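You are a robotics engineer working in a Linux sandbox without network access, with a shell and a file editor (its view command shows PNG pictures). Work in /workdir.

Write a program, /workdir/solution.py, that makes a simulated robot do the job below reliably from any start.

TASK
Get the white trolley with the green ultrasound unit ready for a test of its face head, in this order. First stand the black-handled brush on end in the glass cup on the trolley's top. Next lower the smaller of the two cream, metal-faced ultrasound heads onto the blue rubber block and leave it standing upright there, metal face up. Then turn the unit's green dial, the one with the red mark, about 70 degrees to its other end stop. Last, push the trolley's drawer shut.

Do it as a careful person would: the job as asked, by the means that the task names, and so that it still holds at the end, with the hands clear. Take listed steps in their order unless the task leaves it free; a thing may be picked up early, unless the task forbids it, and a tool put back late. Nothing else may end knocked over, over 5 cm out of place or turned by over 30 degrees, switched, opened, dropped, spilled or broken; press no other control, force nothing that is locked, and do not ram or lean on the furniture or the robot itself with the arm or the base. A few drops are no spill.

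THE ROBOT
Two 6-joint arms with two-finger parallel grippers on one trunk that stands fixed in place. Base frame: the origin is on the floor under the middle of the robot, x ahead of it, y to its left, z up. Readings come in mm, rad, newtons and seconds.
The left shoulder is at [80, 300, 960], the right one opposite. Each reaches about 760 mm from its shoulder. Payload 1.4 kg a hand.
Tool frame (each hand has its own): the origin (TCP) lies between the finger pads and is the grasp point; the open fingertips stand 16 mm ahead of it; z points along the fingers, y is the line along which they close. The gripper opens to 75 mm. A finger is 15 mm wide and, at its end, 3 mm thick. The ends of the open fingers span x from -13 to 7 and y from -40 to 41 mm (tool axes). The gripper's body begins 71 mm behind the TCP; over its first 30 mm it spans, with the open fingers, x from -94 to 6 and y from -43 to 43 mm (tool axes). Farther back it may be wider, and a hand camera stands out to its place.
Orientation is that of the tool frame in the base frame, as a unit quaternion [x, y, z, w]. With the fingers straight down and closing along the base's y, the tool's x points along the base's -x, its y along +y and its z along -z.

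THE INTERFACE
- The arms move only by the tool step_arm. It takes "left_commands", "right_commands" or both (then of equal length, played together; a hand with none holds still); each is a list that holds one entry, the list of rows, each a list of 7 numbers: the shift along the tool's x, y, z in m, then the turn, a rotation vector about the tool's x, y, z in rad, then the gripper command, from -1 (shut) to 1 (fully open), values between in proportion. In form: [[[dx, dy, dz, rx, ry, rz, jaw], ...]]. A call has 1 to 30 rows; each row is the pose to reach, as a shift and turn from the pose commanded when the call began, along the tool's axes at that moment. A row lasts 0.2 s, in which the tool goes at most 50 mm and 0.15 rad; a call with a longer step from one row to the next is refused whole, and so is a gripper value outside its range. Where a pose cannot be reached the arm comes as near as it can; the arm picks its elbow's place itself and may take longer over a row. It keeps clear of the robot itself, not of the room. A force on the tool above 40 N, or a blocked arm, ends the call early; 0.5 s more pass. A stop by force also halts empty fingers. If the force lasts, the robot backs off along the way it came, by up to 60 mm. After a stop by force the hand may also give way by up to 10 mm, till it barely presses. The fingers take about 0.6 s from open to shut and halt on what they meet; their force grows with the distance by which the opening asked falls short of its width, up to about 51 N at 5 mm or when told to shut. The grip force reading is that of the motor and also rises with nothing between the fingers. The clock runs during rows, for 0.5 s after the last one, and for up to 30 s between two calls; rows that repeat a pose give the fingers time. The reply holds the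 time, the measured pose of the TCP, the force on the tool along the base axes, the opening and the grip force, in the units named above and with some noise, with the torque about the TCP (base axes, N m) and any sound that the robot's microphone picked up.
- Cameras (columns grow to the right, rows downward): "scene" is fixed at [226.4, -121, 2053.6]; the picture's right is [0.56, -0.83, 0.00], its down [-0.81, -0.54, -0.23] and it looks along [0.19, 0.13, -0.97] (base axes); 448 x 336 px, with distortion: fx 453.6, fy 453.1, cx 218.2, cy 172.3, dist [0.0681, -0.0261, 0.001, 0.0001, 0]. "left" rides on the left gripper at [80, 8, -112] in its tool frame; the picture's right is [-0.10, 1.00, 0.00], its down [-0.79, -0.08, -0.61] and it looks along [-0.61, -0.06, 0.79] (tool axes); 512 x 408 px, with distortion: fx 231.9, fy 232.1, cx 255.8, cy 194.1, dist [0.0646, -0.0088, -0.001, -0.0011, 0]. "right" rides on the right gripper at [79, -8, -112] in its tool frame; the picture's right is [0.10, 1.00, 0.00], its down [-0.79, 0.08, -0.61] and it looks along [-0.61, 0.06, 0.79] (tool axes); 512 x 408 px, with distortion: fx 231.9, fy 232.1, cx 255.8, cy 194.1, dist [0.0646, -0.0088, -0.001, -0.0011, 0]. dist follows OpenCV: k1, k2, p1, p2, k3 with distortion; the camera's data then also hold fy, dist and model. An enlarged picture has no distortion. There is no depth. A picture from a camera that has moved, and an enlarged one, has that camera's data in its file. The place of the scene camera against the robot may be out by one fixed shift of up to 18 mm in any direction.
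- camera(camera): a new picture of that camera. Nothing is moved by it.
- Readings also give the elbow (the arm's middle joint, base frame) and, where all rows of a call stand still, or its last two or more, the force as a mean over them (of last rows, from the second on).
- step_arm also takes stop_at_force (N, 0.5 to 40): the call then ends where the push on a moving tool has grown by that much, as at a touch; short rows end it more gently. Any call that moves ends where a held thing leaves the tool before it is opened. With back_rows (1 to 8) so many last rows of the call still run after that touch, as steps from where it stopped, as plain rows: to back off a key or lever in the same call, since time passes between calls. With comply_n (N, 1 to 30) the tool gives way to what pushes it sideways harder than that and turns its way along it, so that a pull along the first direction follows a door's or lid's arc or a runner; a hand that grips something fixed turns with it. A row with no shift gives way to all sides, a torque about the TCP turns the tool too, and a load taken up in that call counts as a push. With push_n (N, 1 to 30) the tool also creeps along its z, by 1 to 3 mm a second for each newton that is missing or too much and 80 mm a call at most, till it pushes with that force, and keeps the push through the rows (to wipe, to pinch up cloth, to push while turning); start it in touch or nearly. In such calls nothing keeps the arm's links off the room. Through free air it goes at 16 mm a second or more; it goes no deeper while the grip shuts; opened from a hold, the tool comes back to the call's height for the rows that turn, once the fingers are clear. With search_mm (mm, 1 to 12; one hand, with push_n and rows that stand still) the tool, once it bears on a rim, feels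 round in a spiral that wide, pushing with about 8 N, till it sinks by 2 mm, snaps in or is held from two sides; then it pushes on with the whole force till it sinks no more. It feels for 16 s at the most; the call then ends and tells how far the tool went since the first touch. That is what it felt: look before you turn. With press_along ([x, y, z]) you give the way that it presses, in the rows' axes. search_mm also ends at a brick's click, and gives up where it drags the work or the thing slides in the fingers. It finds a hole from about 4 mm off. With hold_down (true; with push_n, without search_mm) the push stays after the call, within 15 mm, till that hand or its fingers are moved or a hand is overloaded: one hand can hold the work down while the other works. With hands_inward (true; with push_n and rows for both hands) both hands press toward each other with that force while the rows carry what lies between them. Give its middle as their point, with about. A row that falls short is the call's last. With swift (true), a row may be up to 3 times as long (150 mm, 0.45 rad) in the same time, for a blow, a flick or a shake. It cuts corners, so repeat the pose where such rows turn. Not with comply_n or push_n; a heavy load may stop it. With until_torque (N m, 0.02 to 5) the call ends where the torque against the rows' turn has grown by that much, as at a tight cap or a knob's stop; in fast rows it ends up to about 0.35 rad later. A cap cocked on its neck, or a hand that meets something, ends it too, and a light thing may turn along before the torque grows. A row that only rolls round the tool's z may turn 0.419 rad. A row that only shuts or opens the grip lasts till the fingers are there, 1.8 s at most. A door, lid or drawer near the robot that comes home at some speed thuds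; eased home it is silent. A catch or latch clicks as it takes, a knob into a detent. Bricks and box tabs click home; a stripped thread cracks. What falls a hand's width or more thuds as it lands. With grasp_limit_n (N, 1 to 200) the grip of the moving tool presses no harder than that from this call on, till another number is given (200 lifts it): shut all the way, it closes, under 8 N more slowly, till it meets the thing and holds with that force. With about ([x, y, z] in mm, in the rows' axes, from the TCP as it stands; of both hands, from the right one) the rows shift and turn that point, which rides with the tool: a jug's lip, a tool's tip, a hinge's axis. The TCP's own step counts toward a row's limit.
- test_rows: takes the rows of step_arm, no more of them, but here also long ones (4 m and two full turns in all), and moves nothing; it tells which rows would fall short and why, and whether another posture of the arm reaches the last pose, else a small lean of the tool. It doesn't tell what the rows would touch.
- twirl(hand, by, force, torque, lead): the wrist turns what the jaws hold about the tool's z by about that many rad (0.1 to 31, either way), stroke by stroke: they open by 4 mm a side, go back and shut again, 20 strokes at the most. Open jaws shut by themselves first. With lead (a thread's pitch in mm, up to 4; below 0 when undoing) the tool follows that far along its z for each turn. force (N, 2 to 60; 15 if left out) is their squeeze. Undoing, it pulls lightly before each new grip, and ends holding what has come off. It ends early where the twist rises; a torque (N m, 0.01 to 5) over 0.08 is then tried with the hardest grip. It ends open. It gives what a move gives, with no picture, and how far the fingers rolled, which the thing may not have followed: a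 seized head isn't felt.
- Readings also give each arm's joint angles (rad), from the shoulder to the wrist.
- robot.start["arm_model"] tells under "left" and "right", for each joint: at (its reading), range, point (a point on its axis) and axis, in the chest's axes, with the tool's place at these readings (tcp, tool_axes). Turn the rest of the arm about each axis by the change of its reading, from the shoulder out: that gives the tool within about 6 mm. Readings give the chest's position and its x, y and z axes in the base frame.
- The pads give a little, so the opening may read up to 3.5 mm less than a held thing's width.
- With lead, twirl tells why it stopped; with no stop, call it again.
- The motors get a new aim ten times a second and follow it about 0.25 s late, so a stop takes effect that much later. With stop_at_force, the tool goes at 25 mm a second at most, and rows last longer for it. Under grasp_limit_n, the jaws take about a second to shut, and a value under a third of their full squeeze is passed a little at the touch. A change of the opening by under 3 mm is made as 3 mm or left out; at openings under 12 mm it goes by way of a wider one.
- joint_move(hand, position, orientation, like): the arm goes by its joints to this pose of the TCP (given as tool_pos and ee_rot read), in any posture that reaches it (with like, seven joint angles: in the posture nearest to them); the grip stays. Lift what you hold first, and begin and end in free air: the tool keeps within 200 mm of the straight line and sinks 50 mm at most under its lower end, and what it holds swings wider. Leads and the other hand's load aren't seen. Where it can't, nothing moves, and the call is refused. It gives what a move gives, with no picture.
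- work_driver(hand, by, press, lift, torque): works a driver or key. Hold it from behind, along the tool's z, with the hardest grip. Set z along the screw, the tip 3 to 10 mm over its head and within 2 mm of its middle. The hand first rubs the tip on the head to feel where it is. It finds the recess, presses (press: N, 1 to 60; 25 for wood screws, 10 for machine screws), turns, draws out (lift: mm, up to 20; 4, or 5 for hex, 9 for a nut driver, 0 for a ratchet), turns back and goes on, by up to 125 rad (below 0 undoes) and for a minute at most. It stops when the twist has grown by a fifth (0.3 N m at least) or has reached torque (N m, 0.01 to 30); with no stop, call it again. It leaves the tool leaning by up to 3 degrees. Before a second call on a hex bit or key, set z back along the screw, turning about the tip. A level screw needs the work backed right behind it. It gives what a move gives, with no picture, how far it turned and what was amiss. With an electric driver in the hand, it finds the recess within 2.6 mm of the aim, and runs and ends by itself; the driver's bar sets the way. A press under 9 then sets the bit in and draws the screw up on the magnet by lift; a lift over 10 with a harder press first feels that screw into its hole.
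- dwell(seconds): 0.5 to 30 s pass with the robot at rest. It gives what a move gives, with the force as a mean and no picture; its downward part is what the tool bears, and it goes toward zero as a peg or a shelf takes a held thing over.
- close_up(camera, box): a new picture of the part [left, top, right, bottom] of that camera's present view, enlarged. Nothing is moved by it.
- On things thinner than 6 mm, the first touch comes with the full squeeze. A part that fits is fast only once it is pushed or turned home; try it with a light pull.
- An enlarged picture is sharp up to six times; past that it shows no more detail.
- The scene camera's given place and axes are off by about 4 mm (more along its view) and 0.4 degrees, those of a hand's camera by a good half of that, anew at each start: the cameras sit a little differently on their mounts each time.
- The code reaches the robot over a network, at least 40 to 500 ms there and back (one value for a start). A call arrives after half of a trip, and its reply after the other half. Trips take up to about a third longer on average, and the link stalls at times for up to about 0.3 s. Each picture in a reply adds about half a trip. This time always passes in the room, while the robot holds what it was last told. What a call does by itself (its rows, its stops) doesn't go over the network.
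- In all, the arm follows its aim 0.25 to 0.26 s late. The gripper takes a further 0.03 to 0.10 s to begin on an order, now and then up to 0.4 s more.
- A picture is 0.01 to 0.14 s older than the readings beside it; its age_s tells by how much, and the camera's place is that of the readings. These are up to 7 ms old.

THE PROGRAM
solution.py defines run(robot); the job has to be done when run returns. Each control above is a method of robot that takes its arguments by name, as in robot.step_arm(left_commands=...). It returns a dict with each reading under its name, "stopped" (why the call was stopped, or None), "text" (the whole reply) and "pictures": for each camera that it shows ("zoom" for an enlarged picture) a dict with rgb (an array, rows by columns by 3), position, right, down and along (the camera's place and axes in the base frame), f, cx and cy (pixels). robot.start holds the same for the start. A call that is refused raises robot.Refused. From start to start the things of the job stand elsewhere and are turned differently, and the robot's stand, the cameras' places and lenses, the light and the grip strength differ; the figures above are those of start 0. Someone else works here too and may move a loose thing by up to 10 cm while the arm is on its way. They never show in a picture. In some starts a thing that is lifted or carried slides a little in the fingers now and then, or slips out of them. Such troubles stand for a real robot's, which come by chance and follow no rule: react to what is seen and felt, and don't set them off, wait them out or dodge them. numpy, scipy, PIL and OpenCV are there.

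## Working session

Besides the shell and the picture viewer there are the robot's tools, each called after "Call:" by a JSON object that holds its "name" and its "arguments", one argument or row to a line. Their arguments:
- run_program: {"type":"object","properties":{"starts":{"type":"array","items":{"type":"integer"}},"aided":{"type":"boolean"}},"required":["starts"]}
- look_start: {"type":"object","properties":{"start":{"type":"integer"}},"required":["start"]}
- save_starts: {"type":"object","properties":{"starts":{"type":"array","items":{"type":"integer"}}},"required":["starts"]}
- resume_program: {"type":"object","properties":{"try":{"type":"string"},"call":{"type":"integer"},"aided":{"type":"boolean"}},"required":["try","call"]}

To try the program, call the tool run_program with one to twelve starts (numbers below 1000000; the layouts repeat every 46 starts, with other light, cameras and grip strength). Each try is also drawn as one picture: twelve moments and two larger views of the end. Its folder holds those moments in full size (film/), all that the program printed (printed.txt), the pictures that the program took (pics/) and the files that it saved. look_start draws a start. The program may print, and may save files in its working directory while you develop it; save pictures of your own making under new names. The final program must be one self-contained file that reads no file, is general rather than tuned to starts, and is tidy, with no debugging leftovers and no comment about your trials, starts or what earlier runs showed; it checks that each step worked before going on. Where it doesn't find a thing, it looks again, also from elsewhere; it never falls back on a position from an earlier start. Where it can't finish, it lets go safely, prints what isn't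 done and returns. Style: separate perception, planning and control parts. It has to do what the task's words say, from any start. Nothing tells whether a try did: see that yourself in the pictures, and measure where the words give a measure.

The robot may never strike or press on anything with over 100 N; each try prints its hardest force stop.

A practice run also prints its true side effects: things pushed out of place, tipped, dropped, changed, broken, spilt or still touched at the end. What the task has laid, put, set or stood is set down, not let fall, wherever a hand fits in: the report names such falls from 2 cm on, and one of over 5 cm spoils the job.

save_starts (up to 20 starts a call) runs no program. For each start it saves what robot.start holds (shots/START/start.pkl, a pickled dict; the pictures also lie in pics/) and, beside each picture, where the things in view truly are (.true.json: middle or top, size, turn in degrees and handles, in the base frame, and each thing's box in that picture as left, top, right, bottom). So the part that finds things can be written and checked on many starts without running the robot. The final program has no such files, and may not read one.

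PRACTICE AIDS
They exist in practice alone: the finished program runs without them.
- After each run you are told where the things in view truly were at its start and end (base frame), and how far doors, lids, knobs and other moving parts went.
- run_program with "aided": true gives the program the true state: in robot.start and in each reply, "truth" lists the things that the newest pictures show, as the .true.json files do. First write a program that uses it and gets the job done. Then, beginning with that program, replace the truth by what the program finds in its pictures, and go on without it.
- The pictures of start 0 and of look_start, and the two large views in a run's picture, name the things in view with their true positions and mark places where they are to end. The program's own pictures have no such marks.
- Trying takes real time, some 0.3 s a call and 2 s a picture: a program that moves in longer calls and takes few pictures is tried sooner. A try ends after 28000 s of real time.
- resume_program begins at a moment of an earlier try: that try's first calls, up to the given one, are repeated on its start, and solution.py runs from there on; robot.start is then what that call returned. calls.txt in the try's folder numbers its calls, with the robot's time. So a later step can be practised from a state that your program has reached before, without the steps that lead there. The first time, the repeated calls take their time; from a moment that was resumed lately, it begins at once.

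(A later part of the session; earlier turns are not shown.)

```bash
cd /workdir && wc -l src/* && cat src/7_job.py
```

```text
  111 src/1_geometry.py
  190 src/2_models.py
  258 src/3_views.py
  213 src/4_things.py
  338 src/5_planning.py
  250 src/6_control.py
  434 src/7_job.py
 1794 total
# ======================================================================================================================
# The job
# ======================================================================================================================

STRIP = np.array([[-230, 200, 850], [-230, 100, 805], [-190, 10, 890], [-190, 10, 790]])
LEDGE = np.array([[-120, 20, 770], [0, 20, 770], [120, 20, 770], [230, 20, 770]])
Looks = namedtuple('Looks', 'finder shown fit middle')
LOOKS = {'head': Looks(find_head, (0, .3, .45), (.3, .4, .55), 90),
         'block': Looks(find_block, .3, .75, 30),
         'cup': Looks(find_cup, (.35, 0), (.6, 0), 60),
         'brush': Looks(find_lying_brush, (.25, .5, 0, .2), (.6, .35, 0, .5), 100)}
HELD = {'brush': (BRUSH, (.3, 0, 0, .2), (.6, 0, 0, .5)), 'head': (HEAD, (.3, .2, .45), (.6, .4, .58))}


class Job:
    def __init__(self, robot):
        self.rng, readings = np.random.default_rng(0), dict(robot.start)
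        self.hands = {side: Hand(robot, side, readings) for side in ('left', 'right')}
        self.eyes = Eyes(robot, self.hands, self.rng)
        self.things, self.drawer = {}, DRAWER_TRAVEL
        self.posts = {side: [] for side in self.hands}
        self.bristles_down, self.dial_start = False, None

    # ---- moving about

    def other(self, hand):
        return self.hands['left' if hand.side == 'right' else 'right']

    def planner(self, hand, opening=None, other_at_rest=False):
        room, other = obstacles(self.things, self.drawer), self.other(hand)
        if 'head' not in self.things and not self.holder('head'):
            room['unseen'] = [[-280, 280, -15, 260, TOP, TOP + HEAD_HEIGHT, 0]]
        planner = Planner(hand.arm, self.eyes.calibration, room,
                          (other.arm, other.arm.rest if other_at_rest else other.joints()),
                          hand.width() if opening is None else opening)
        return planner.holding(*hand.hold[:2]) if hand.hold else planner

    def planners(self, opening):
        return [self.planner(hand, opening, True) for hand in self.hands.values()]

    def margin(self, hand):
        return (55, 35, 25)[min(self.eyes.aligned[hand.side], 2)]

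    def travel(self, hand, goal, pace=0.85):
        hand.restate_aim()
        planner = self.planner(hand)
        for extra in (15, 0, -12) if hand.hold else (5, -3, -12):
            route = planner.route(hand.joints(), goal, self.margin(hand) + extra, self.rng)
            if route is not None:
                return hand.travel(route, pace)
        raise Setback(f'there is no way for the {hand.side} arm')

    def rest(self, hand):
        """Takes an empty hand out of the other's way."""
        if not hand.hold and np.abs(hand.joints() - hand.arm.rest).max() > 8 * DEG:
            self.travel(hand, hand.arm.rest)

    def take_post(self, hand, targets, but=None, **wishes):
        """Brings a hand to where its camera sees the targets."""
        self.rest(self.other(hand))
        plan = plan_view(self.planner(hand), hand.joints(), np.array(targets, float), np.r_[SOLIDS, self.screens(but)],
                         self.margin(hand) + 5, self.posts[hand.side][-4:], self.rng, **wishes)
        if plan:
            self.posts[hand.side].append(plan.joints[0])
            self.travel(hand, plan.joints[0])
        return plan is not None

    def start_on(self, hand, plan, opening):
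        """Brings a hand to the first pose of a plan."""
        self.rest(self.other(hand))
        hand.grip(opening)
        self.travel(hand, plan.joints[0])

    # ---- looking

    def middle(self, name):
        return carry(self.things[name], [(0, 0, LOOKS[name].middle)])[0]

    def screens(self, but=None):
        """Boxes round the known things, as they block the view."""
        sizes = {'head': (20, HEAD_HEIGHT), 'block': (42, BLOCK_HEIGHT), 'cup': (26, CUP_HEIGHT)}
        frames = self.things | {h.hold.name: h.tool() @ h.hold.pose for h in self.hands.values() if h.hold}
        return np.reshape([post(*frame[:3, 3], frame[Z, 3] + sizes[name][1], 0, sizes[name][0])[:6]
                           for name, frame in frames.items() if name != but and name in sizes], (-1, 6))

    def spot(self, name, views):
        """Notes where a thing is, if these views show it."""
        looks = LOOKS[name]
        match = looks.finder([view.behind(self.screens(name)) for view in views], self.rng) if views else None
        if match and match.sure(looks.shown, looks.fit):
            self.things[name] = match.pose
            return True
        return False

    def locate(self, name):
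        """Finds a thing afresh, from other places too if need be."""
        for attempt in range(7):
            lost = name not in self.things or attempt > 2
            targets = (LEDGE if (name == 'brush') != (attempt > 4) else STRIP) if lost else [self.middle(name)]
            if attempt:
                free = [hand for hand in self.hands.values() if not hand.hold]
                self.take_post(free[attempt % len(free)], targets, name)
            if self.spot(name, self.eyes.views(np.mean(targets, 0), 400 if lost else 170)):
                return self.things[name]
        raise Trouble(f'the {name} was not found')

    def inspect(self, what, finder, targets, span, shown, fit, hands):
        """Matches a shape near the targets, from other places too if need be."""
        for attempt in range(4):
            if attempt:
                self.take_post(hands[(attempt - 1) % len(hands)], targets, what, distance=(170, 350))
            views = [view.behind(self.screens(what)) for view in self.eyes.views(np.mean(targets, 0), span)]
            match = finder(views, self.rng) if views else None
            if match and match.sure(shown, fit):
                return match
        return None

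    def read_dial(self, hand):
        match = self.inspect('dial', find_dial, [DIAL], 40, (.5, .9), (.7, .45), [hand, self.other(hand)])
        if not match:
            raise Trouble("the dial's mark was not seen")
        return match.values[2]

    def read_drawer(self, hand):
        targets = [KNOB, KNOB - (0, min(self.drawer, 160), 0)]
        match = self.inspect('drawer', find_drawer, targets, 100 + self.drawer / 2, (.6, .3), (.7, .7),
                             [hand, self.other(hand)])
        if not match:
            raise Trouble("the drawer's knob was not seen")
        self.drawer = max(match.values[0], 0)
        return match.values[0]

    def find_trolley(self):
        for withdraw in (Hand.rise, Hand.swing_out):
            for hand in self.hands.values():
                withdraw(hand)
            if self.eyes.find_trolley() or self.eyes.find_trolley():
                return
        raise Trouble('the trolley was not found')

    def survey(self):
        """Lets each arm learn its errors from several views of the trolley, and finds the things."""
        views = []
        for hand in self.hands.values():
            for targets in [np.r_[STRIP[2:], LEDGE], STRIP, LEDGE] * 2:
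                if self.eyes.aligned[hand.side] < 3 and self.take_post(hand, targets, distance=(220, 520)):
                    views += self.eyes.views(targets.mean(0), 1000, [hand.side])
                    self.spot('head', views)
        for name in LOOKS:
            if not self.spot(name, views):
                self.locate(name)

    # ---- holding

    def holder(self, name):
        return next((hand for hand in self.hands.values() if hand.hold and hand.hold.name == name), None)

    def close_in(self, hand, name, pick, opening, gap):
        """Comes up to a thing in two stages, looking at it anew from each; returns the path to where it now is."""
        planned, tools = self.things[name], pick.tools
        body = carry(planned, BALLS[name][:, :3])
        self.start_on(hand, pick, opening)
        for stage in range(2):
            if stage:
                hand.line(pose(place=gap * unit(tools[0, :3, 3] - tools[-1, :3, 3])) @ tools[-1], 0.35, 3)
            if not self.spot(name, self.eyes.views(self.middle(name), 170, [hand.side])):
                raise Setback(f'the {name} is not where it was')
            change = self.things[name] @ inverse(planned)
            if length(carry(change, body) - body).max() > 12:
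                raise Setback(f'the {name} has been moved')
            tools = change @ pick.tools
        return tools

    def grasp(self, hand, name, tools, force):
        hand.grip(0, force)
        hand.hold = Hold(name, inverse(tools[-1]) @ self.things.pop(name), tools)
        self.check_hold(hand)

    def check_hold(self, hand):
        if not hand.has_hold():
            raise Setback(f'the {hand.hold.name} is not in the fingers')

    def review_hold(self, hand, views):
        """Notes how the held thing now lies in the fingers, if the views show it."""
        self.check_hold(hand)
        shape, shown, fit = HELD[hand.hold.name]
        views = [view.behind(self.screens(hand.hold.name)) for view in views]
        match = find_held(views, shape, hand.tool(), hand.hold.pose, self.rng) if views else None
        if match and match.sure(shown, fit):
            hand.hold = hand.hold._replace(pose=inverse(hand.tool()) @ match.pose)
            return True
        return False

    def release(self, hand):
        """Opens the fingers and draws them back."""
        name, place = hand.hold.name, hand.tool() @ hand.hold.pose
        opening, retreat = (BRUSH_OPENING, 60) if name == 'brush' else (HEAD_OPENING, 75)
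        self.things[name], hand.hold = place, None
        hand.grip(opening)
        hand.line(hand.tool() @ shift(z=-retreat), 0.3)

    def put_down(self, hand, tools):
        """Sets the held thing down along a path like the one for picking it up."""
        self.travel(hand, self.planner(hand).joints(tools[0])[0], 0.5)
        hand.line(shift(z=12) @ tools[-1], 0.3, 3)
        hand.line(shift(z=-4) @ tools[-1], 0.15)
        self.release(hand)

    # ---- the brush

    def pinch_brush(self, hand, pick):
        """The fingertips feel for the board twice, wide and then nearly shut, so that they close below the middle."""
        tools = self.close_in(hand, 'brush', pick, BRUSH_OPENING, 18)
        hand.line(shift(z=-2) @ tools[-1], 0.15)
        hand.grip(15)
        hand.line(shift(z=-13) @ tools[-1], 0.15)
        self.grasp(hand, 'brush', tools, 35)
        hand.line([shift(z=8) @ tools[-1], tools[0]], 0.3)
        self.check_hold(hand)

    def take_brush(self):
        """Picks up the brush for the cup; if that goes badly from where it lies, it is first laid elsewhere."""
        for may_shift in (True, True, False):
            scene = self.planners(BRUSH_OPENING), self.locate('brush'), self.things['cup']
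            upright, upended, shifted = plan_brush(*scene, False), None, None
            if not upright or upright.cost > 6:
                upended, shifted = plan_brush(*scene, True), may_shift and plan_brush_shift(*scene)
            move = cheapest([upright, upended, shifted])
            if not move:
                raise Trouble('the brush is out of reach')
            hand, self.bristles_down = self.hands[move.side], move is upended
            self.pinch_brush(hand, move.pick)
            if move is not shifted:
                return hand
            self.put_down(hand, move.place.tools)

    def stand_brush(self):
        hand = self.holder('brush') or self.take_brush()
        for _ in range(5):
            place = plan_brush_place(self.planner(hand, BRUSH_OPENING), self.things['cup'], hand.hold.pose,
                                     self.bristles_down)
            if not place:
                self.put_down(hand, hand.hold.way_back)
                raise Setback('the brush, as it was held, could not go into the cup')
            end = hand.hold.pose @ brush_end(self.bristles_down)
            if length((hand.tool() @ end - place.tools[0] @ end)[:3, 3]) < 12:
                break
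            self.travel(hand, place.joints[0], 0.5)
            views = self.eyes.views(self.middle('cup') + 70 * UP, 190)
            self.review_hold(hand, views)
            if not self.spot('cup', views):
                self.locate('cup')
        else:
            raise Setback('the brush could not be brought over the cup')
        hand.line(place.tools[[0, -2]], 0.25, 3)
        self.check_hold(hand)
        self.release(hand)
        if not self.brush_stands([hand, self.other(hand)]):
            self.things.pop('brush')
            raise Setback('the brush is not standing in the cup')

    def brush_stands(self, hands):
        def finder(views, rng):
            return find_standing_brush(views, self.things['cup'], self.bristles_down, rng)

        targets = [self.middle('cup') + 60 * UP]
        match = self.inspect('cup', finder, targets, 150, (.2, .5, 0, .2), (.4, .3, 0, .45), hands)
        if match:
            self.things['brush'] = match.pose
        return match is not None

    # ---- the head

    def take_head(self):
        move = plan_head(self.planners(HEAD_OPENING), self.locate('head'), self.things['block'])
        if not move:
            raise Trouble('the head is out of reach')
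        hand = self.hands[move.side]
        tools = self.close_in(hand, 'head', move.pick, HEAD_OPENING, 42)
        hand.line(tools[-1], 0.25, 2.5)
        self.grasp(hand, 'head', tools, 35)
        return hand

    def head_path(self, hand):
        place = plan_head_carry(self.planner(hand, HEAD_OPENING), hand.tool() @ hand.hold.pose, self.things['block'],
                                hand.hold.pose)
        if not place:
            self.put_down(hand, hand.hold.way_back)
            raise Setback('the head, as it was held, could not go onto the block')
        return place.tools

    def review_head(self, hand):
        """Looks at the block and, best from the side, at the held head; returns how far it is off and leans."""
        middle = self.middle('block') + 90 * UP
        beside = self.eyes.views(middle, 130, [self.other(hand).side])
        views = beside + self.eyes.views(middle, 170, [hand.side])
        if not self.review_hold(hand, beside):
            self.review_hold(hand, views)
        if not self.spot('block', views):
            self.locate('block')
        head = hand.tool() @ hand.hold.pose
        return length((head - self.things['block'])[:2, 3]), np.arccos(min(head[Z, Z], 1))

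    def set_head(self):
        hand = self.holder('head') or self.take_head()
        for first in (True, False, False, False, False):
            tools = self.head_path(hand)
            hand.line(tools[1], 0.25)
            hand.line(tools[2:4] if first else tools[3], 0.3, 2.5)
            if first:
                self.take_post(self.other(hand), self.middle('block') + np.outer((0, 70, 150), UP), 'head',
                               along=hand.tool()[:3, Y])
            off, lean = self.review_head(hand)
            if off < 10 and lean < 2.5 * DEG:
                down = shift(z=TOP + BLOCK_HEIGHT - (hand.tool() @ hand.hold.pose)[Z, 3]) @ hand.tool()
                hand.line(shift(z=-6) @ down, 0.12)
                off, lean = self.review_head(hand)
                if off < 18 and lean < 3.5 * DEG:
                    break
        else:
            raise Setback('the head could not be brought upright over the block')
        self.release(hand)
        if not self.head_stands([hand, self.other(hand)]):
            self.things.pop('head')
            raise Setback('the head is not standing on the block')

    def head_stands(self, hands):
        def finder(views, rng):
            return find_head(views, rng, TOP + BLOCK_HEIGHT)

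        match = self.inspect('head', finder, [self.middle('block') + 100 * UP], 150, *LOOKS['head'][1:3], hands)
        if match:
            self.things['head'] = match.pose
        return match is not None and length((match.pose - self.things['block'])[:2, 3]) < 32

    # ---- the dial and the drawer

    def choose(self, what, plans):
        """The cheapest of the two arms' plans, and that arm."""
        options = [(plan, hand) for plan, hand in zip(plans, self.hands.values()) if plan]
        if not options:
            raise Trouble(f'the {what} is out of reach')
        return min(options, key=lambda option: option[0].cost)

    def turn_dial(self):
        angle = self.read_dial(self.hands['right'])
        self.dial_start = self.dial_start or angle
        way = -np.sign(self.dial_start)
        goal = self.dial_start + way * DIAL_SWEEP
        for _ in range(7):
            wanted = goal - angle + way * 14 * DEG
            plan, hand = self.choose('dial', [plan_dial(planner, wanted) for planner in self.planners(DIAL_OPENING)])
            self.start_on(hand, plan, DIAL_OPENING)
            hand.line(plan.tools[1] @ shift(z=-22), 0.3, 3)
            self.eyes.views(DIAL, 1000, [hand.side])
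            hand.line(plan.tools[1], 0.15, 2.5)
            if not WIDTHS['dial'][0] < hand.grip(0, 25) < WIDTHS['dial'][1]:
                raise Setback('the dial is not in the fingers')
            hand.line(plan.tools[2:-1], 0.5)
            hand.grip(DIAL_OPENING)
            hand.line(plan.tools[-1], 0.25)
            before, angle = angle, self.read_dial(hand)
            stroke = length(difference(plan.tools[-2], plan.tools[1])[:3])
            held_back = stroke - way * (angle - before) > 9 * DEG
            if way * (goal - angle) < (10 if held_back else 3) * DEG:
                return
        raise Setback('the dial is not at its other stop')

    def shut_drawer(self):
        out = self.read_drawer(self.hands['right'])
        self.drawer = 0.
        planners, self.drawer = self.planners(0), out
        plan, hand = self.choose('drawer', [plan_drawer(planner, out) for planner in planners])
        self.start_on(hand, plan, 0)
        beyond = 6
        for _ in range(5):
            hand.line(shift(y=beyond) @ plan.tools[-1], 0.25)
            short = plan.tools[-1][Y, 3] - hand.tool()[Y, 3]
            if short < 1:
                break
            beyond += min(short + 3, 15)
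        hand.line(shift(y=-50) @ plan.tools[-1], 0.3)
        self.drawer = 0.
        if self.read_drawer(hand) > 4:
            raise Setback('the drawer is not shut')

    # ---- after a setback, and at the end

    def back_off(self):
        """Opens fingers that hold nothing of use, and draws them back."""
        for hand in self.hands.values():
            if hand.opening < BRUSH_OPENING and not hand.has_hold():
                hand.hold = None
                hand.grip(min(hand.width() + BRUSH_OPENING, OPEN))
                hand.line(hand.tool() @ shift(z=-50), 0.3)

    def clear_hands(self):
        for hand in self.hands.values():
            if hand.hold:
                self.put_down(hand, hand.hold.way_back)
        for hand in self.hands.values():
            self.rest(hand)

    def persist(self, step):
        """Carries out a step, trying again after setbacks."""
        for attempt in range(8):
            try:
                if attempt:
                    self.back_off()
                return step()
            except Setback as setback:
                print(f'Setback: {setback}')
        raise Trouble('no attempt worked')


def run(robot):
    job = Job(robot)
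    steps = [('stand the brush in the cup', job.stand_brush), ('set the face head on the block', job.set_head),
             ('turn the dial', job.turn_dial), ('shut the drawer', job.shut_drawer)]
    try:
        job.find_trolley()
        job.persist(job.survey)
        while steps:
            job.persist(steps[0][1])
            steps.pop(0)
        print('The job is done.')
    except (Trouble, Setback) as trouble:
        print(f'Stopped: {trouble}. Not done:', '; '.join(name for name, _ in steps))
    try:
        if job.eyes.calibration:
            job.back_off()
            job.persist(job.clear_hands)
    except (Trouble, Setback) as trouble:
        print(f'The hands could not be cleared: {trouble}')
```

```bash
cd /workdir && cat src/5_planning.py
```

```text
# ======================================================================================================================
# Planning
# ======================================================================================================================

Plan = namedtuple('Plan', 'cost index tools joints clearance')
Move = namedtuple('Move', 'cost side pick place')


def cheapest(options):
    return min(filter(None, options), key=lambda option: option.cost, default=None)


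def post(x, y, low, high, radius, half=0.):
    """An obstacle: a box with its upright sides pushed out by a radius."""
    return [x - half, x + half, y - half, y + half, low, high, radius]


def obstacles(things, drawer):
    """What the arms keep clear of, by name, from the known poses of things and how far the drawer is out."""
    room = {
        'board': [[-280, 280, -14, 380, 0, TOP, 0]],
        'unit': [[-148, 238, 73, 309, TOP, 1033, 12], PANEL + [0]] + [post(b[X], 63, 846, 868, 0, 8) for b in BUTTONS],
        'dial': [[159, 181, 40, 59, 842, 864, 0]],
        'frame': [[-301, -280, -21, 385, 0, 825, 0], [280, 301, -21, 385, 0, 825, 0],
                  [-155, 235, 205, 290, 1033, 1195, 0], [-280, -160, 255, 380, TOP, 835, 0]],
        'drawer': [[-276, 276, DRAWER_FRONT[2] - drawer, -14, 637, 745, 0]],
        'knob': [[-15, 15, KNOB[Y] - drawer, -14, 693, 723, 0]],
        'surroundings': [[-3000, 3000, 430, 3000, 0, 3000, 0], [380, 3000, -3000, 3000, 0, 3000, 0],
                         [-3000, 3000, -3000, 3000, 0, 590, 0]]}
    for name, frame in things.items():
        x, y, z = frame[:3, 3]
        if name == 'cup':
            room[name] = [post(x, y, z, z + CUP_HEIGHT, 32)]
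        elif name == 'block':
            room[name] = [post(x, y, z, z + BLOCK_HEIGHT, 20, 28)]
        else:
            balls = carry_balls(frame, BALLS[name])
            room[name] = [post(x, y, z - r * .7, z + r * .7, r) for x, y, z, r in balls]
    return room


class Planner:
    """Reach, clearance and routes of one arm, in true joint angles and the trolley's frame."""

    def __init__(self, arm, calibration, room, other, opening, load=NO_BALLS):
        self.arm, self.calibration, self.trolley = arm, calibration, calibration.trolley()
        self.room, self.other, self.opening, self.loaded = room, other, opening, len(load) > 0
        offsets = calibration.offsets(arm.side)
        self.low, self.high = arm.low + np.maximum(offsets, 0) + 0.04, arm.high + np.minimum(offsets, 0) - 0.04
        self.names = np.array([name for name, solids in room.items() for _ in solids])
        self.solids = np.array([solid for solids in room.values() for solid in solids], np.float32)
        x, y, z = calibration.mounts['scene'][:3, 3]
        self.trunk = np.array(TRUNK + [post(x, y, z - 100, z + 500, 90)], np.float32)
        fingers = finger_balls(opening)
        self.balls = LINK_BALLS + [np.concatenate([PALM_BALLS, fingers, load])]
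        self.contact = np.r_[np.zeros(sum(map(len, LINK_BALLS)) + len(PALM_BALLS), bool),
                             (fingers[:, Z] > -35) & (not self.loaded), np.ones(len(load), bool)]

    def without(self, name, load=NO_BALLS):
        room = {key: solids for key, solids in self.room.items() if key != name}
        return Planner(self.arm, self.calibration, room, self.other, self.opening, load)

    def holding(self, name, held):
        """The planner for when this thing is in the hand, at that pose in the tool's frame."""
        return self.without(name, carry_balls(held, BALLS[name]))

    def tools(self, q):
        return inverse(self.trolley) @ self.arm.tool(q)

    def joints(self, tools):
        """Joint angles for tool poses, and how much (rad) is left to the nearest limit."""
        q, bend = self.arm.solve(self.trolley @ tools)
        return q, np.minimum(np.minimum(q - self.low, self.high - q).min(-1), (bend - 0.25) / 2)

    def clearance(self, q, touching=()):
        """The least gap to anything; the load, or else the fingertips, may meet what is named as touching."""
        balls = self.arm.balls(q, self.balls, inverse(self.trolley))
        gaps = solid_gaps(balls[..., :3], self.solids) - balls[..., 3:]
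        gaps[..., np.outer(self.contact, np.isin(self.names, touching))] = 1e3
        return np.minimum(gaps.min((-1, -2)), np.minimum(self.own_clearance(q, 0), self.own_clearance(q, 1)))

    def own_clearance(self, q, as_read):
        """The least gap to the robot itself, either truly or as the robot reckons it from its readings."""
        other, other_q = self.other
        balls = self.arm.balls(q - as_read * self.calibration.offsets(self.arm.side), ROUGH_BALLS)
        others = other.balls(other_q - as_read * self.calibration.offsets(other.side), ROUGH_BALLS)
        upper, fore, hand = len(ROUGH_BALLS[0]), len(ROUGH_BALLS[1]), len(ROUGH_BALLS[-1])
        trunk = solid_gaps(balls[..., upper:, :3], self.trunk) - balls[..., upper:, 3:]
        return np.min([trunk.min((-1, -2)), ball_gaps(balls[..., upper:, :], others) - 10,
                       ball_gaps(balls[..., -hand:, :], balls[..., :upper + fore, :]) + 25], 0)

    def best(self, paths, costs, least, ample, touching=()):
        """The cheapest of many tool paths that can be reached and stay clear; tight ones cost more."""
        q, spare = self.joints(paths)
        spare = np.where((np.abs(np.diff(q, axis=1)) < 0.7).all((1, 2)), spare.min(1), -1)
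        costs = costs + 12 * np.maximum(0.15 - spare, 0)
        order, plan = np.argsort(np.where(spare > 0, costs, np.inf))[:min((spare > 0).sum(), 2400)], None
        for first in range(0, len(order), 60):
            batch = order[first:first + 60]
            if plan and costs[batch[0]] >= plan.cost:
                break
            clear = self.clearance(q[batch], touching).min(1)
            total = np.where(clear > least, costs[batch] + 3 * ramp(clear, ample, least) ** 2, np.inf)
            k = total.argmin()
            if total[k] < (plan.cost if plan else np.inf):
                plan = Plan(total[k], batch[k], paths[batch[k]], q[batch[k]], clear[k])
        return plan

    def route(self, start, goal, margin, rng):
        """Joint waypoints from start to goal that keep the margin, except close to tight ends; None if none."""
        ends, way = np.array([start, goal]), None
        room = np.minimum(self.clearance(ends), margin) - 4

        def free(q):
            return self.clearance(q) > np.minimum((room + 40 * length(q[:, None] - ends)).min(1), margin)

        def passable(a, b):
            q = np.linspace(a, b, int(np.abs(b - a).sum() / 0.04) + 2)
            return free(q[::6]).all() and free(q).all()

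        def usable(nodes, count):
            nodes = np.clip(nodes, self.low + 0.02, self.high - 0.02)
            reached, spare = self.joints(self.tools(nodes))
            nodes = nodes[(spare > 0) & (np.abs(reached - nodes).max(1) < 1e-3)]
            return nodes[free(nodes)][:count]

        if passable(start, goal):
            return ends
        rounds = 3
        for spread in (.1, .2, .08, .5, .35, .15):
            guide = ends if way is None else way
            away = self.tools(ends)[np.arange(80) % 2] @ shift(z=-rng.uniform(0, 280, 80))
            away = usable(self.joints(shift(*rng.normal((0, 0, 30), 150 * spread, (80, 3)).T) @ away)[0], 30)
            pool = np.r_[guide, away] if way is None else guide
            first = rng.integers(len(pool) - 1, size=200)
            between = pool[first] + rng.uniform(size=(200, 1)) * (pool[first + 1] - pool[first])
            nodes = np.r_[ends, guide[1:-1], away, usable(between + rng.normal(0, spread, between.shape), 35)]
            a, b = np.triu_indices(len(nodes), 1)
            middles, costs = (nodes[a] + nodes[b]) / 2, np.zeros((len(nodes),) * 2)
            costs[a, b] = np.where(free(middles), self.effort(nodes[b] - nodes[a], middles), 0)
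            found = shortest_way(nodes, costs + costs.T, passable)
            way, rounds = (way, rounds) if found is None else (found, rounds - 1)
            if not rounds:
                break
        return way

    def effort(self, changes, middles):
        """The cost of legs of a route. A load is best kept low and over the trolley."""
        x, y, z = self.tools(middles)[:, :3, 3].T
        exposed = (np.maximum(z - 950, 0) + np.maximum(-y - 90, 0) + np.maximum(np.abs(x) - 270, 0)) / 100
        return length(changes * [1.5, 1.5, 1.2, .8, .8, .5]) * (1 + exposed * (1 if self.loaded else 0.1)) + 0.3


def shortest_way(nodes, costs, passable):
    """The cheapest way from the first node to the second; a cost of 0 means no leg. Legs are checked as needed."""
    checked = set()
    for _ in range(400):
        before, way = dijkstra(costs, indices=1, return_predecessors=True)[1], [0]
        if before[0] < 0:
            break
        while way[-1] != 1:
            way.append(before[way[-1]])
        for a, b in zip(way, way[1:]):
            if (a, b) not in checked and not passable(nodes[a], nodes[b]):
                costs[a, b] = costs[b, a] = 0
                break
            checked.add((a, b))
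        else:
            return nodes[way]
    return None


def ball_gaps(balls, others):
    """The least gap between two sets of balls."""
    apart = length(balls[..., :, None, :3] - others[..., None, :, :3])
    return (apart - balls[..., :, None, 3] - others[..., None, :, 3]).min((-1, -2))


def solid_gaps(points, solids):
    """Signed distance of points from each obstacle."""
    out = [np.maximum(solids[:, 2 * k] - points[..., k, None], points[..., k, None] - solids[:, 2 * k + 1])
           for k in (X, Y, Z)]
    flat = np.hypot(np.maximum(out[X], 0), np.maximum(out[Y], 0)) + np.minimum(np.maximum(out[X], out[Y]), 0)
    flat -= solids[:, 6]
    return np.hypot(np.maximum(flat, 0), np.maximum(out[Z], 0)) + np.minimum(np.maximum(flat, out[Z]), 0)


def in_sight(eyes, targets, boxes):
    """For each eye and target: whether no box is between them."""
    return np.array([ray_entry(eye, targets - eye, boxes).min(-1) > 0.97 for eye in eyes])


def plan_view(planner, now, targets, boxes, margin, avoid, rng, distance=(200, 420), along=None):
    """A pose from which the hand's camera sees the targets past its own fingers, unlike the poses to avoid.

    It looks along the given line, either way, as far as it can."""
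    count, middle = 5000, targets.mean(0)
    azimuth, rise = rng.uniform(0, 2 * np.pi, count), rng.uniform(15 * DEG, 75 * DEG, count)
    back = vectors(np.cos(azimuth) * np.cos(rise), np.sin(azimuth) * np.cos(rise), np.sin(rise))
    cameras = facing(middle + back * rng.uniform(*distance, (count, 1)), -back, rng.normal(size=(count, 3)))
    cameras = cameras @ spin(X, -rng.uniform(18, 28, count) * DEG)
    tools = cameras @ inverse(planner.calibration.mount(planner.arm.side))
    q, spare = planner.joints(tools)
    if not (spare > 0.05).any():
        return None
    cameras, tools, q = cameras[spare > 0.05], tools[spare > 0.05], q[spare > 0.05]

    def seen(points):
        local = carry(inverse(cameras), points)
        across, down = np.moveaxis(local[..., :2] / np.maximum(local[..., 2:], 1), -1, 0)
        framed = (np.abs(across) < 0.95) & (np.abs(down) < 0.75) & ((down < -0.17) | (np.abs(across) > 0.75))
        return (framed & in_sight(cameras[:, :3, 3], points, boxes)).mean(1)

    marks = np.r_[grid(PANEL[:2], [55], PANEL[4:]), grid(UNIT[:2], [55], (790, 1030)), [[45, 50, 857]]]
    head_on = ramp(unit(marks[-1] - cameras[:, :3, 3])[:, Y], 0, 0.45)
    costs = 12 * (1 - seen(targets)) + 4 * (1 - seen(marks) * (1 + head_on) / 2) + 0.4 * length(q - now)
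    costs += length(cameras[:, :3, 3] - middle) / 300 + 0.5 * length(q - planner.arm.rest)
    if along is not None:
        costs += 8 * (1 - np.abs(unit(cameras[:, :3, 3] - middle) @ along))
    for earlier in avoid:
        costs += 3 * np.exp(-length(q - earlier) ** 2 / 0.7)
    return planner.best(tools[:, None], costs, margin, margin + 15)


BRUSH_OPENING, HEAD_OPENING, DIAL_OPENING = 28., 70., 36.


def plan_brush_pick(planner, brush, along, tilt, flip):
    """Down onto a lying brush, that far from the handle's end and with the fingers tilted toward that end."""
    lean = np.arange(-45, 46, 5) * DEG
    axis = facing(carry(brush, [(0, 0, along)])[0], brush[:3, Z], -UP) @ spin(Z, lean)
    hand = spin(Y, np.pi / 2 + tilt) @ spin(Z, flip) @ shift(x=1, z=-FINGERTIP)
    lowest = carry(axis @ hand, grid((-8, 6), (-8, 8), [FINGERTIP]))[..., Z].min(1)
    grasps = axis @ shift(x=(lowest - axis[:, Z, 3] + 5) / np.cos(lean)) @ hand
    above = pose(place=70 * unit(UP - grasps[:, :3, Z])) @ grasps
    costs = (lean / (14 * DEG)) ** 2 + (tilt / (35 * DEG)) ** 2
    return planner.without('brush').best(slide(above, grasps, 3), costs, 4, 20, ('board', 'drawer'))


def plan_brush_place(planner, cup, held, bristles_down):
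    """Down into the cup, to where the brush leans away from the block, then the hand back."""
    planner, held = planner.holding('brush', held), held @ brush_end(bristles_down)
    azimuth, lean, roll = grid(np.arange(0, 181, 30), (6, 13, 20), np.arange(0, 360, 15)).T * DEG
    turn = spin(Z, azimuth) @ spin(Y, lean) @ spin(Z, roll)
    foot = cup @ spin(Z, azimuth) @ shift(x=-45 * np.tan(lean), z=CUP_FLOOR + 3)
    above = cup @ shift(z=CUP_HEIGHT + 30) @ turn @ inverse(held)
    inside = pose(place=foot[:, :3, 3]) @ turn @ inverse(held)
    paths = np.concatenate([slide(above, inside, 3), (inside @ shift(z=-60))[:, None]], 1)
    costs = ((azimuth - np.pi / 2) / (80 * DEG)) ** 2 + ((lean - 12 * DEG) / (10 * DEG)) ** 2
    return planner.best(paths, costs, 4, 20, ('cup', 'board', 'block', 'head'))


def plan_brush(planners, brush, cup, bristles_down):
    """The arm and its way to pick up the brush, such that it can then be put into the cup."""
    options = []
    for planner in planners:
        for along, tilt, flip in grid((108, 124), np.arange(0, 51, 10) * DEG, (0, np.pi)):
            grip = (BRUSH_LENGTH - along, -tilt, flip) if bristles_down else (along, tilt, flip)
            pick = plan_brush_pick(planner, brush, *grip)
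            place = pick and plan_brush_place(planner, cup, inverse(pick.tools[-1]) @ brush, bristles_down)
            options.append(place and Move(pick.cost + place.cost + 6 * bristles_down, planner.arm.side, pick, place))
    return cheapest(options)


def plan_brush_shift(planners, brush, cup):
    """A move of the brush to another spot on the ledge; its cost includes the way on from there into the cup."""
    room, options = planners[0].without('brush').without('board').without('drawer'), []
    spots = [brush_at(x, 8, TOP + 5, yaw, 0.) for x, yaw in grid(np.arange(-20, 141, 40), (0, np.pi))]
    spots = [spot for spot in spots if solid_gaps(carry(spot, BALLS['brush'][:, :3]), room.solids).min() > 25]
    onward = [(plan_brush(planners, spot, cup, False), spot) for spot in spots]
    for planner in planners:
        for grip in grid((55, 85, 115), np.arange(-30, 31, 15) * DEG, (0, np.pi)):
            pick = plan_brush_pick(planner, brush, *grip)
            for then, spot in onward:
                place = pick and then and plan_brush_pick(planner, spot, *grip)
                if place:
                    cost = 1 + pick.cost + length(place.joints[0] - pick.joints[0]) + place.cost / 3 + then.cost
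                    options.append(Move(cost, planner.arm.side, pick, place))
    return cheapest(options)


def plan_head_carry(planner, head, block, held):
    """The upright head up, round the unit's corner, over the block and down on it, then the hand back."""
    turn = np.arange(-90, 91, 15) * DEG
    start, goal = head[:3, 3], block[:3, 3] + BLOCK_HEIGHT * UP
    corner = np.array([min(start[X], UNIT[0] - 45), start[Y]])
    high = max(start[Z], goal[Z]) + 16
    stops = [(start, 0), ((*start[:2], high), 0), ((*corner, high), .5), ((*goal[:2], high), 1), (goal, 1)]
    yaw = np.arctan2(head[Y, X], head[X, X])
    paths = np.stack([shift(*place) @ spin(Z, yaw + turn * part) @ inverse(held) for place, part in stops], 1)
    paths = np.concatenate([paths, paths[:, -1:] @ shift(z=-75)], 1)
    return planner.holding('head', held).best(paths, (turn / (70 * DEG)) ** 2, 3, 20, ('board', 'block'))


def plan_head(planners, head, block):
    """The arm and its way to take the standing head by its collar, such that it can then be set on the block.

    The camera is best under the hand, where it sees the whole head."""
    azimuth, pitch, flip = grid(np.arange(0, 360, 15), (35, 45, 55, 65, 75), (0, 180)).T * DEG
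    grasps = head @ shift(z=122) @ spin(Z, azimuth) @ spin(Y, np.pi / 2 + pitch) @ spin(Z, flip) @ shift(x=8, z=4)
    paths, options = slide(grasps @ shift(z=-85), grasps, 3), []
    for planner in planners:
        costs = ((pitch - 55 * DEG) / (25 * DEG)) ** 2 + 4 * (grasps[:, Z, X] > 0)
        for _ in range(8):
            pick = planner.best(paths, costs, 4, 20, ('head',))
            if not pick:
                break
            costs[pick.index] = 1e3
            place = plan_head_carry(planner, head, block, inverse(pick.tools[-1]) @ head)
            options.append(place and Move(pick.cost + place.cost, planner.arm.side, pick, place))
    return cheapest(options)


def plan_dial(planner, wanted):
    """In to pinch the dial, a stroke about its axis (clockwise above 0), as long as wanted if it can be, and out."""
    roll, tilt, stroke, bite = grid(np.arange(0, 360, 10) * DEG, np.arange(-60, 61, 10) * DEG,
                                    wanted * np.array([1, .7, .5, .35, .25]), (12, 8)).T
    reach = 7 * np.abs(np.sin(tilt)) * np.cos(tilt)
    hand = spin(X, np.pi) @ shift(z=bite - reach) @ spin(Y, tilt) @ shift(x=1, z=-FINGERTIP)
    turning = np.stack([on_front(DIAL, roll + stroke * part) @ hand for part in np.linspace(0, 1, 7)], 1)
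    paths = np.concatenate([turning[:, :1] @ shift(z=-60), turning, turning[:, -1:] @ shift(z=-45)], 1)
    costs = (tilt / (25 * DEG)) ** 2 + 8 * (1 - stroke / wanted) + (12 - bite) / 4
    return planner.best(paths, costs, 2, 8, ('dial',))


def plan_drawer(planner, out):
    """Shut fingertips against the drawer's front, along with it and a little beyond its shut place."""
    x, swing, pitch, roll = grid([-220, -150, -90, -45, 45, 90], np.arange(-60, 61, 15) * DEG,
                                 np.arange(0, 61, 15) * DEG, np.arange(0, 360, 45) * DEG).T
    shut = shift(x, DRAWER_FRONT[2], 705) @ spin(Z, swing) @ spin(X, -np.pi / 2 - pitch) @ spin(Z, roll)
    shut = shut @ shift(z=-FINGERTIP)
    slant = np.arccos(shut[:, Y, Z])
    costs = (slant / (35 * DEG)) ** 2 + (x / 150) ** 2
    costs += np.where(planner.joints(shift(y=50) @ shut)[1] > 0, 0, 5)
    costs += np.where(planner.joints(shift(y=-out - 40) @ shut)[1] > 0, 0, 1e3)
    return planner.best(slide(shift(y=-out - 40) @ shut, shut, 4), costs, 8, 25, ('drawer', 'board'))
```

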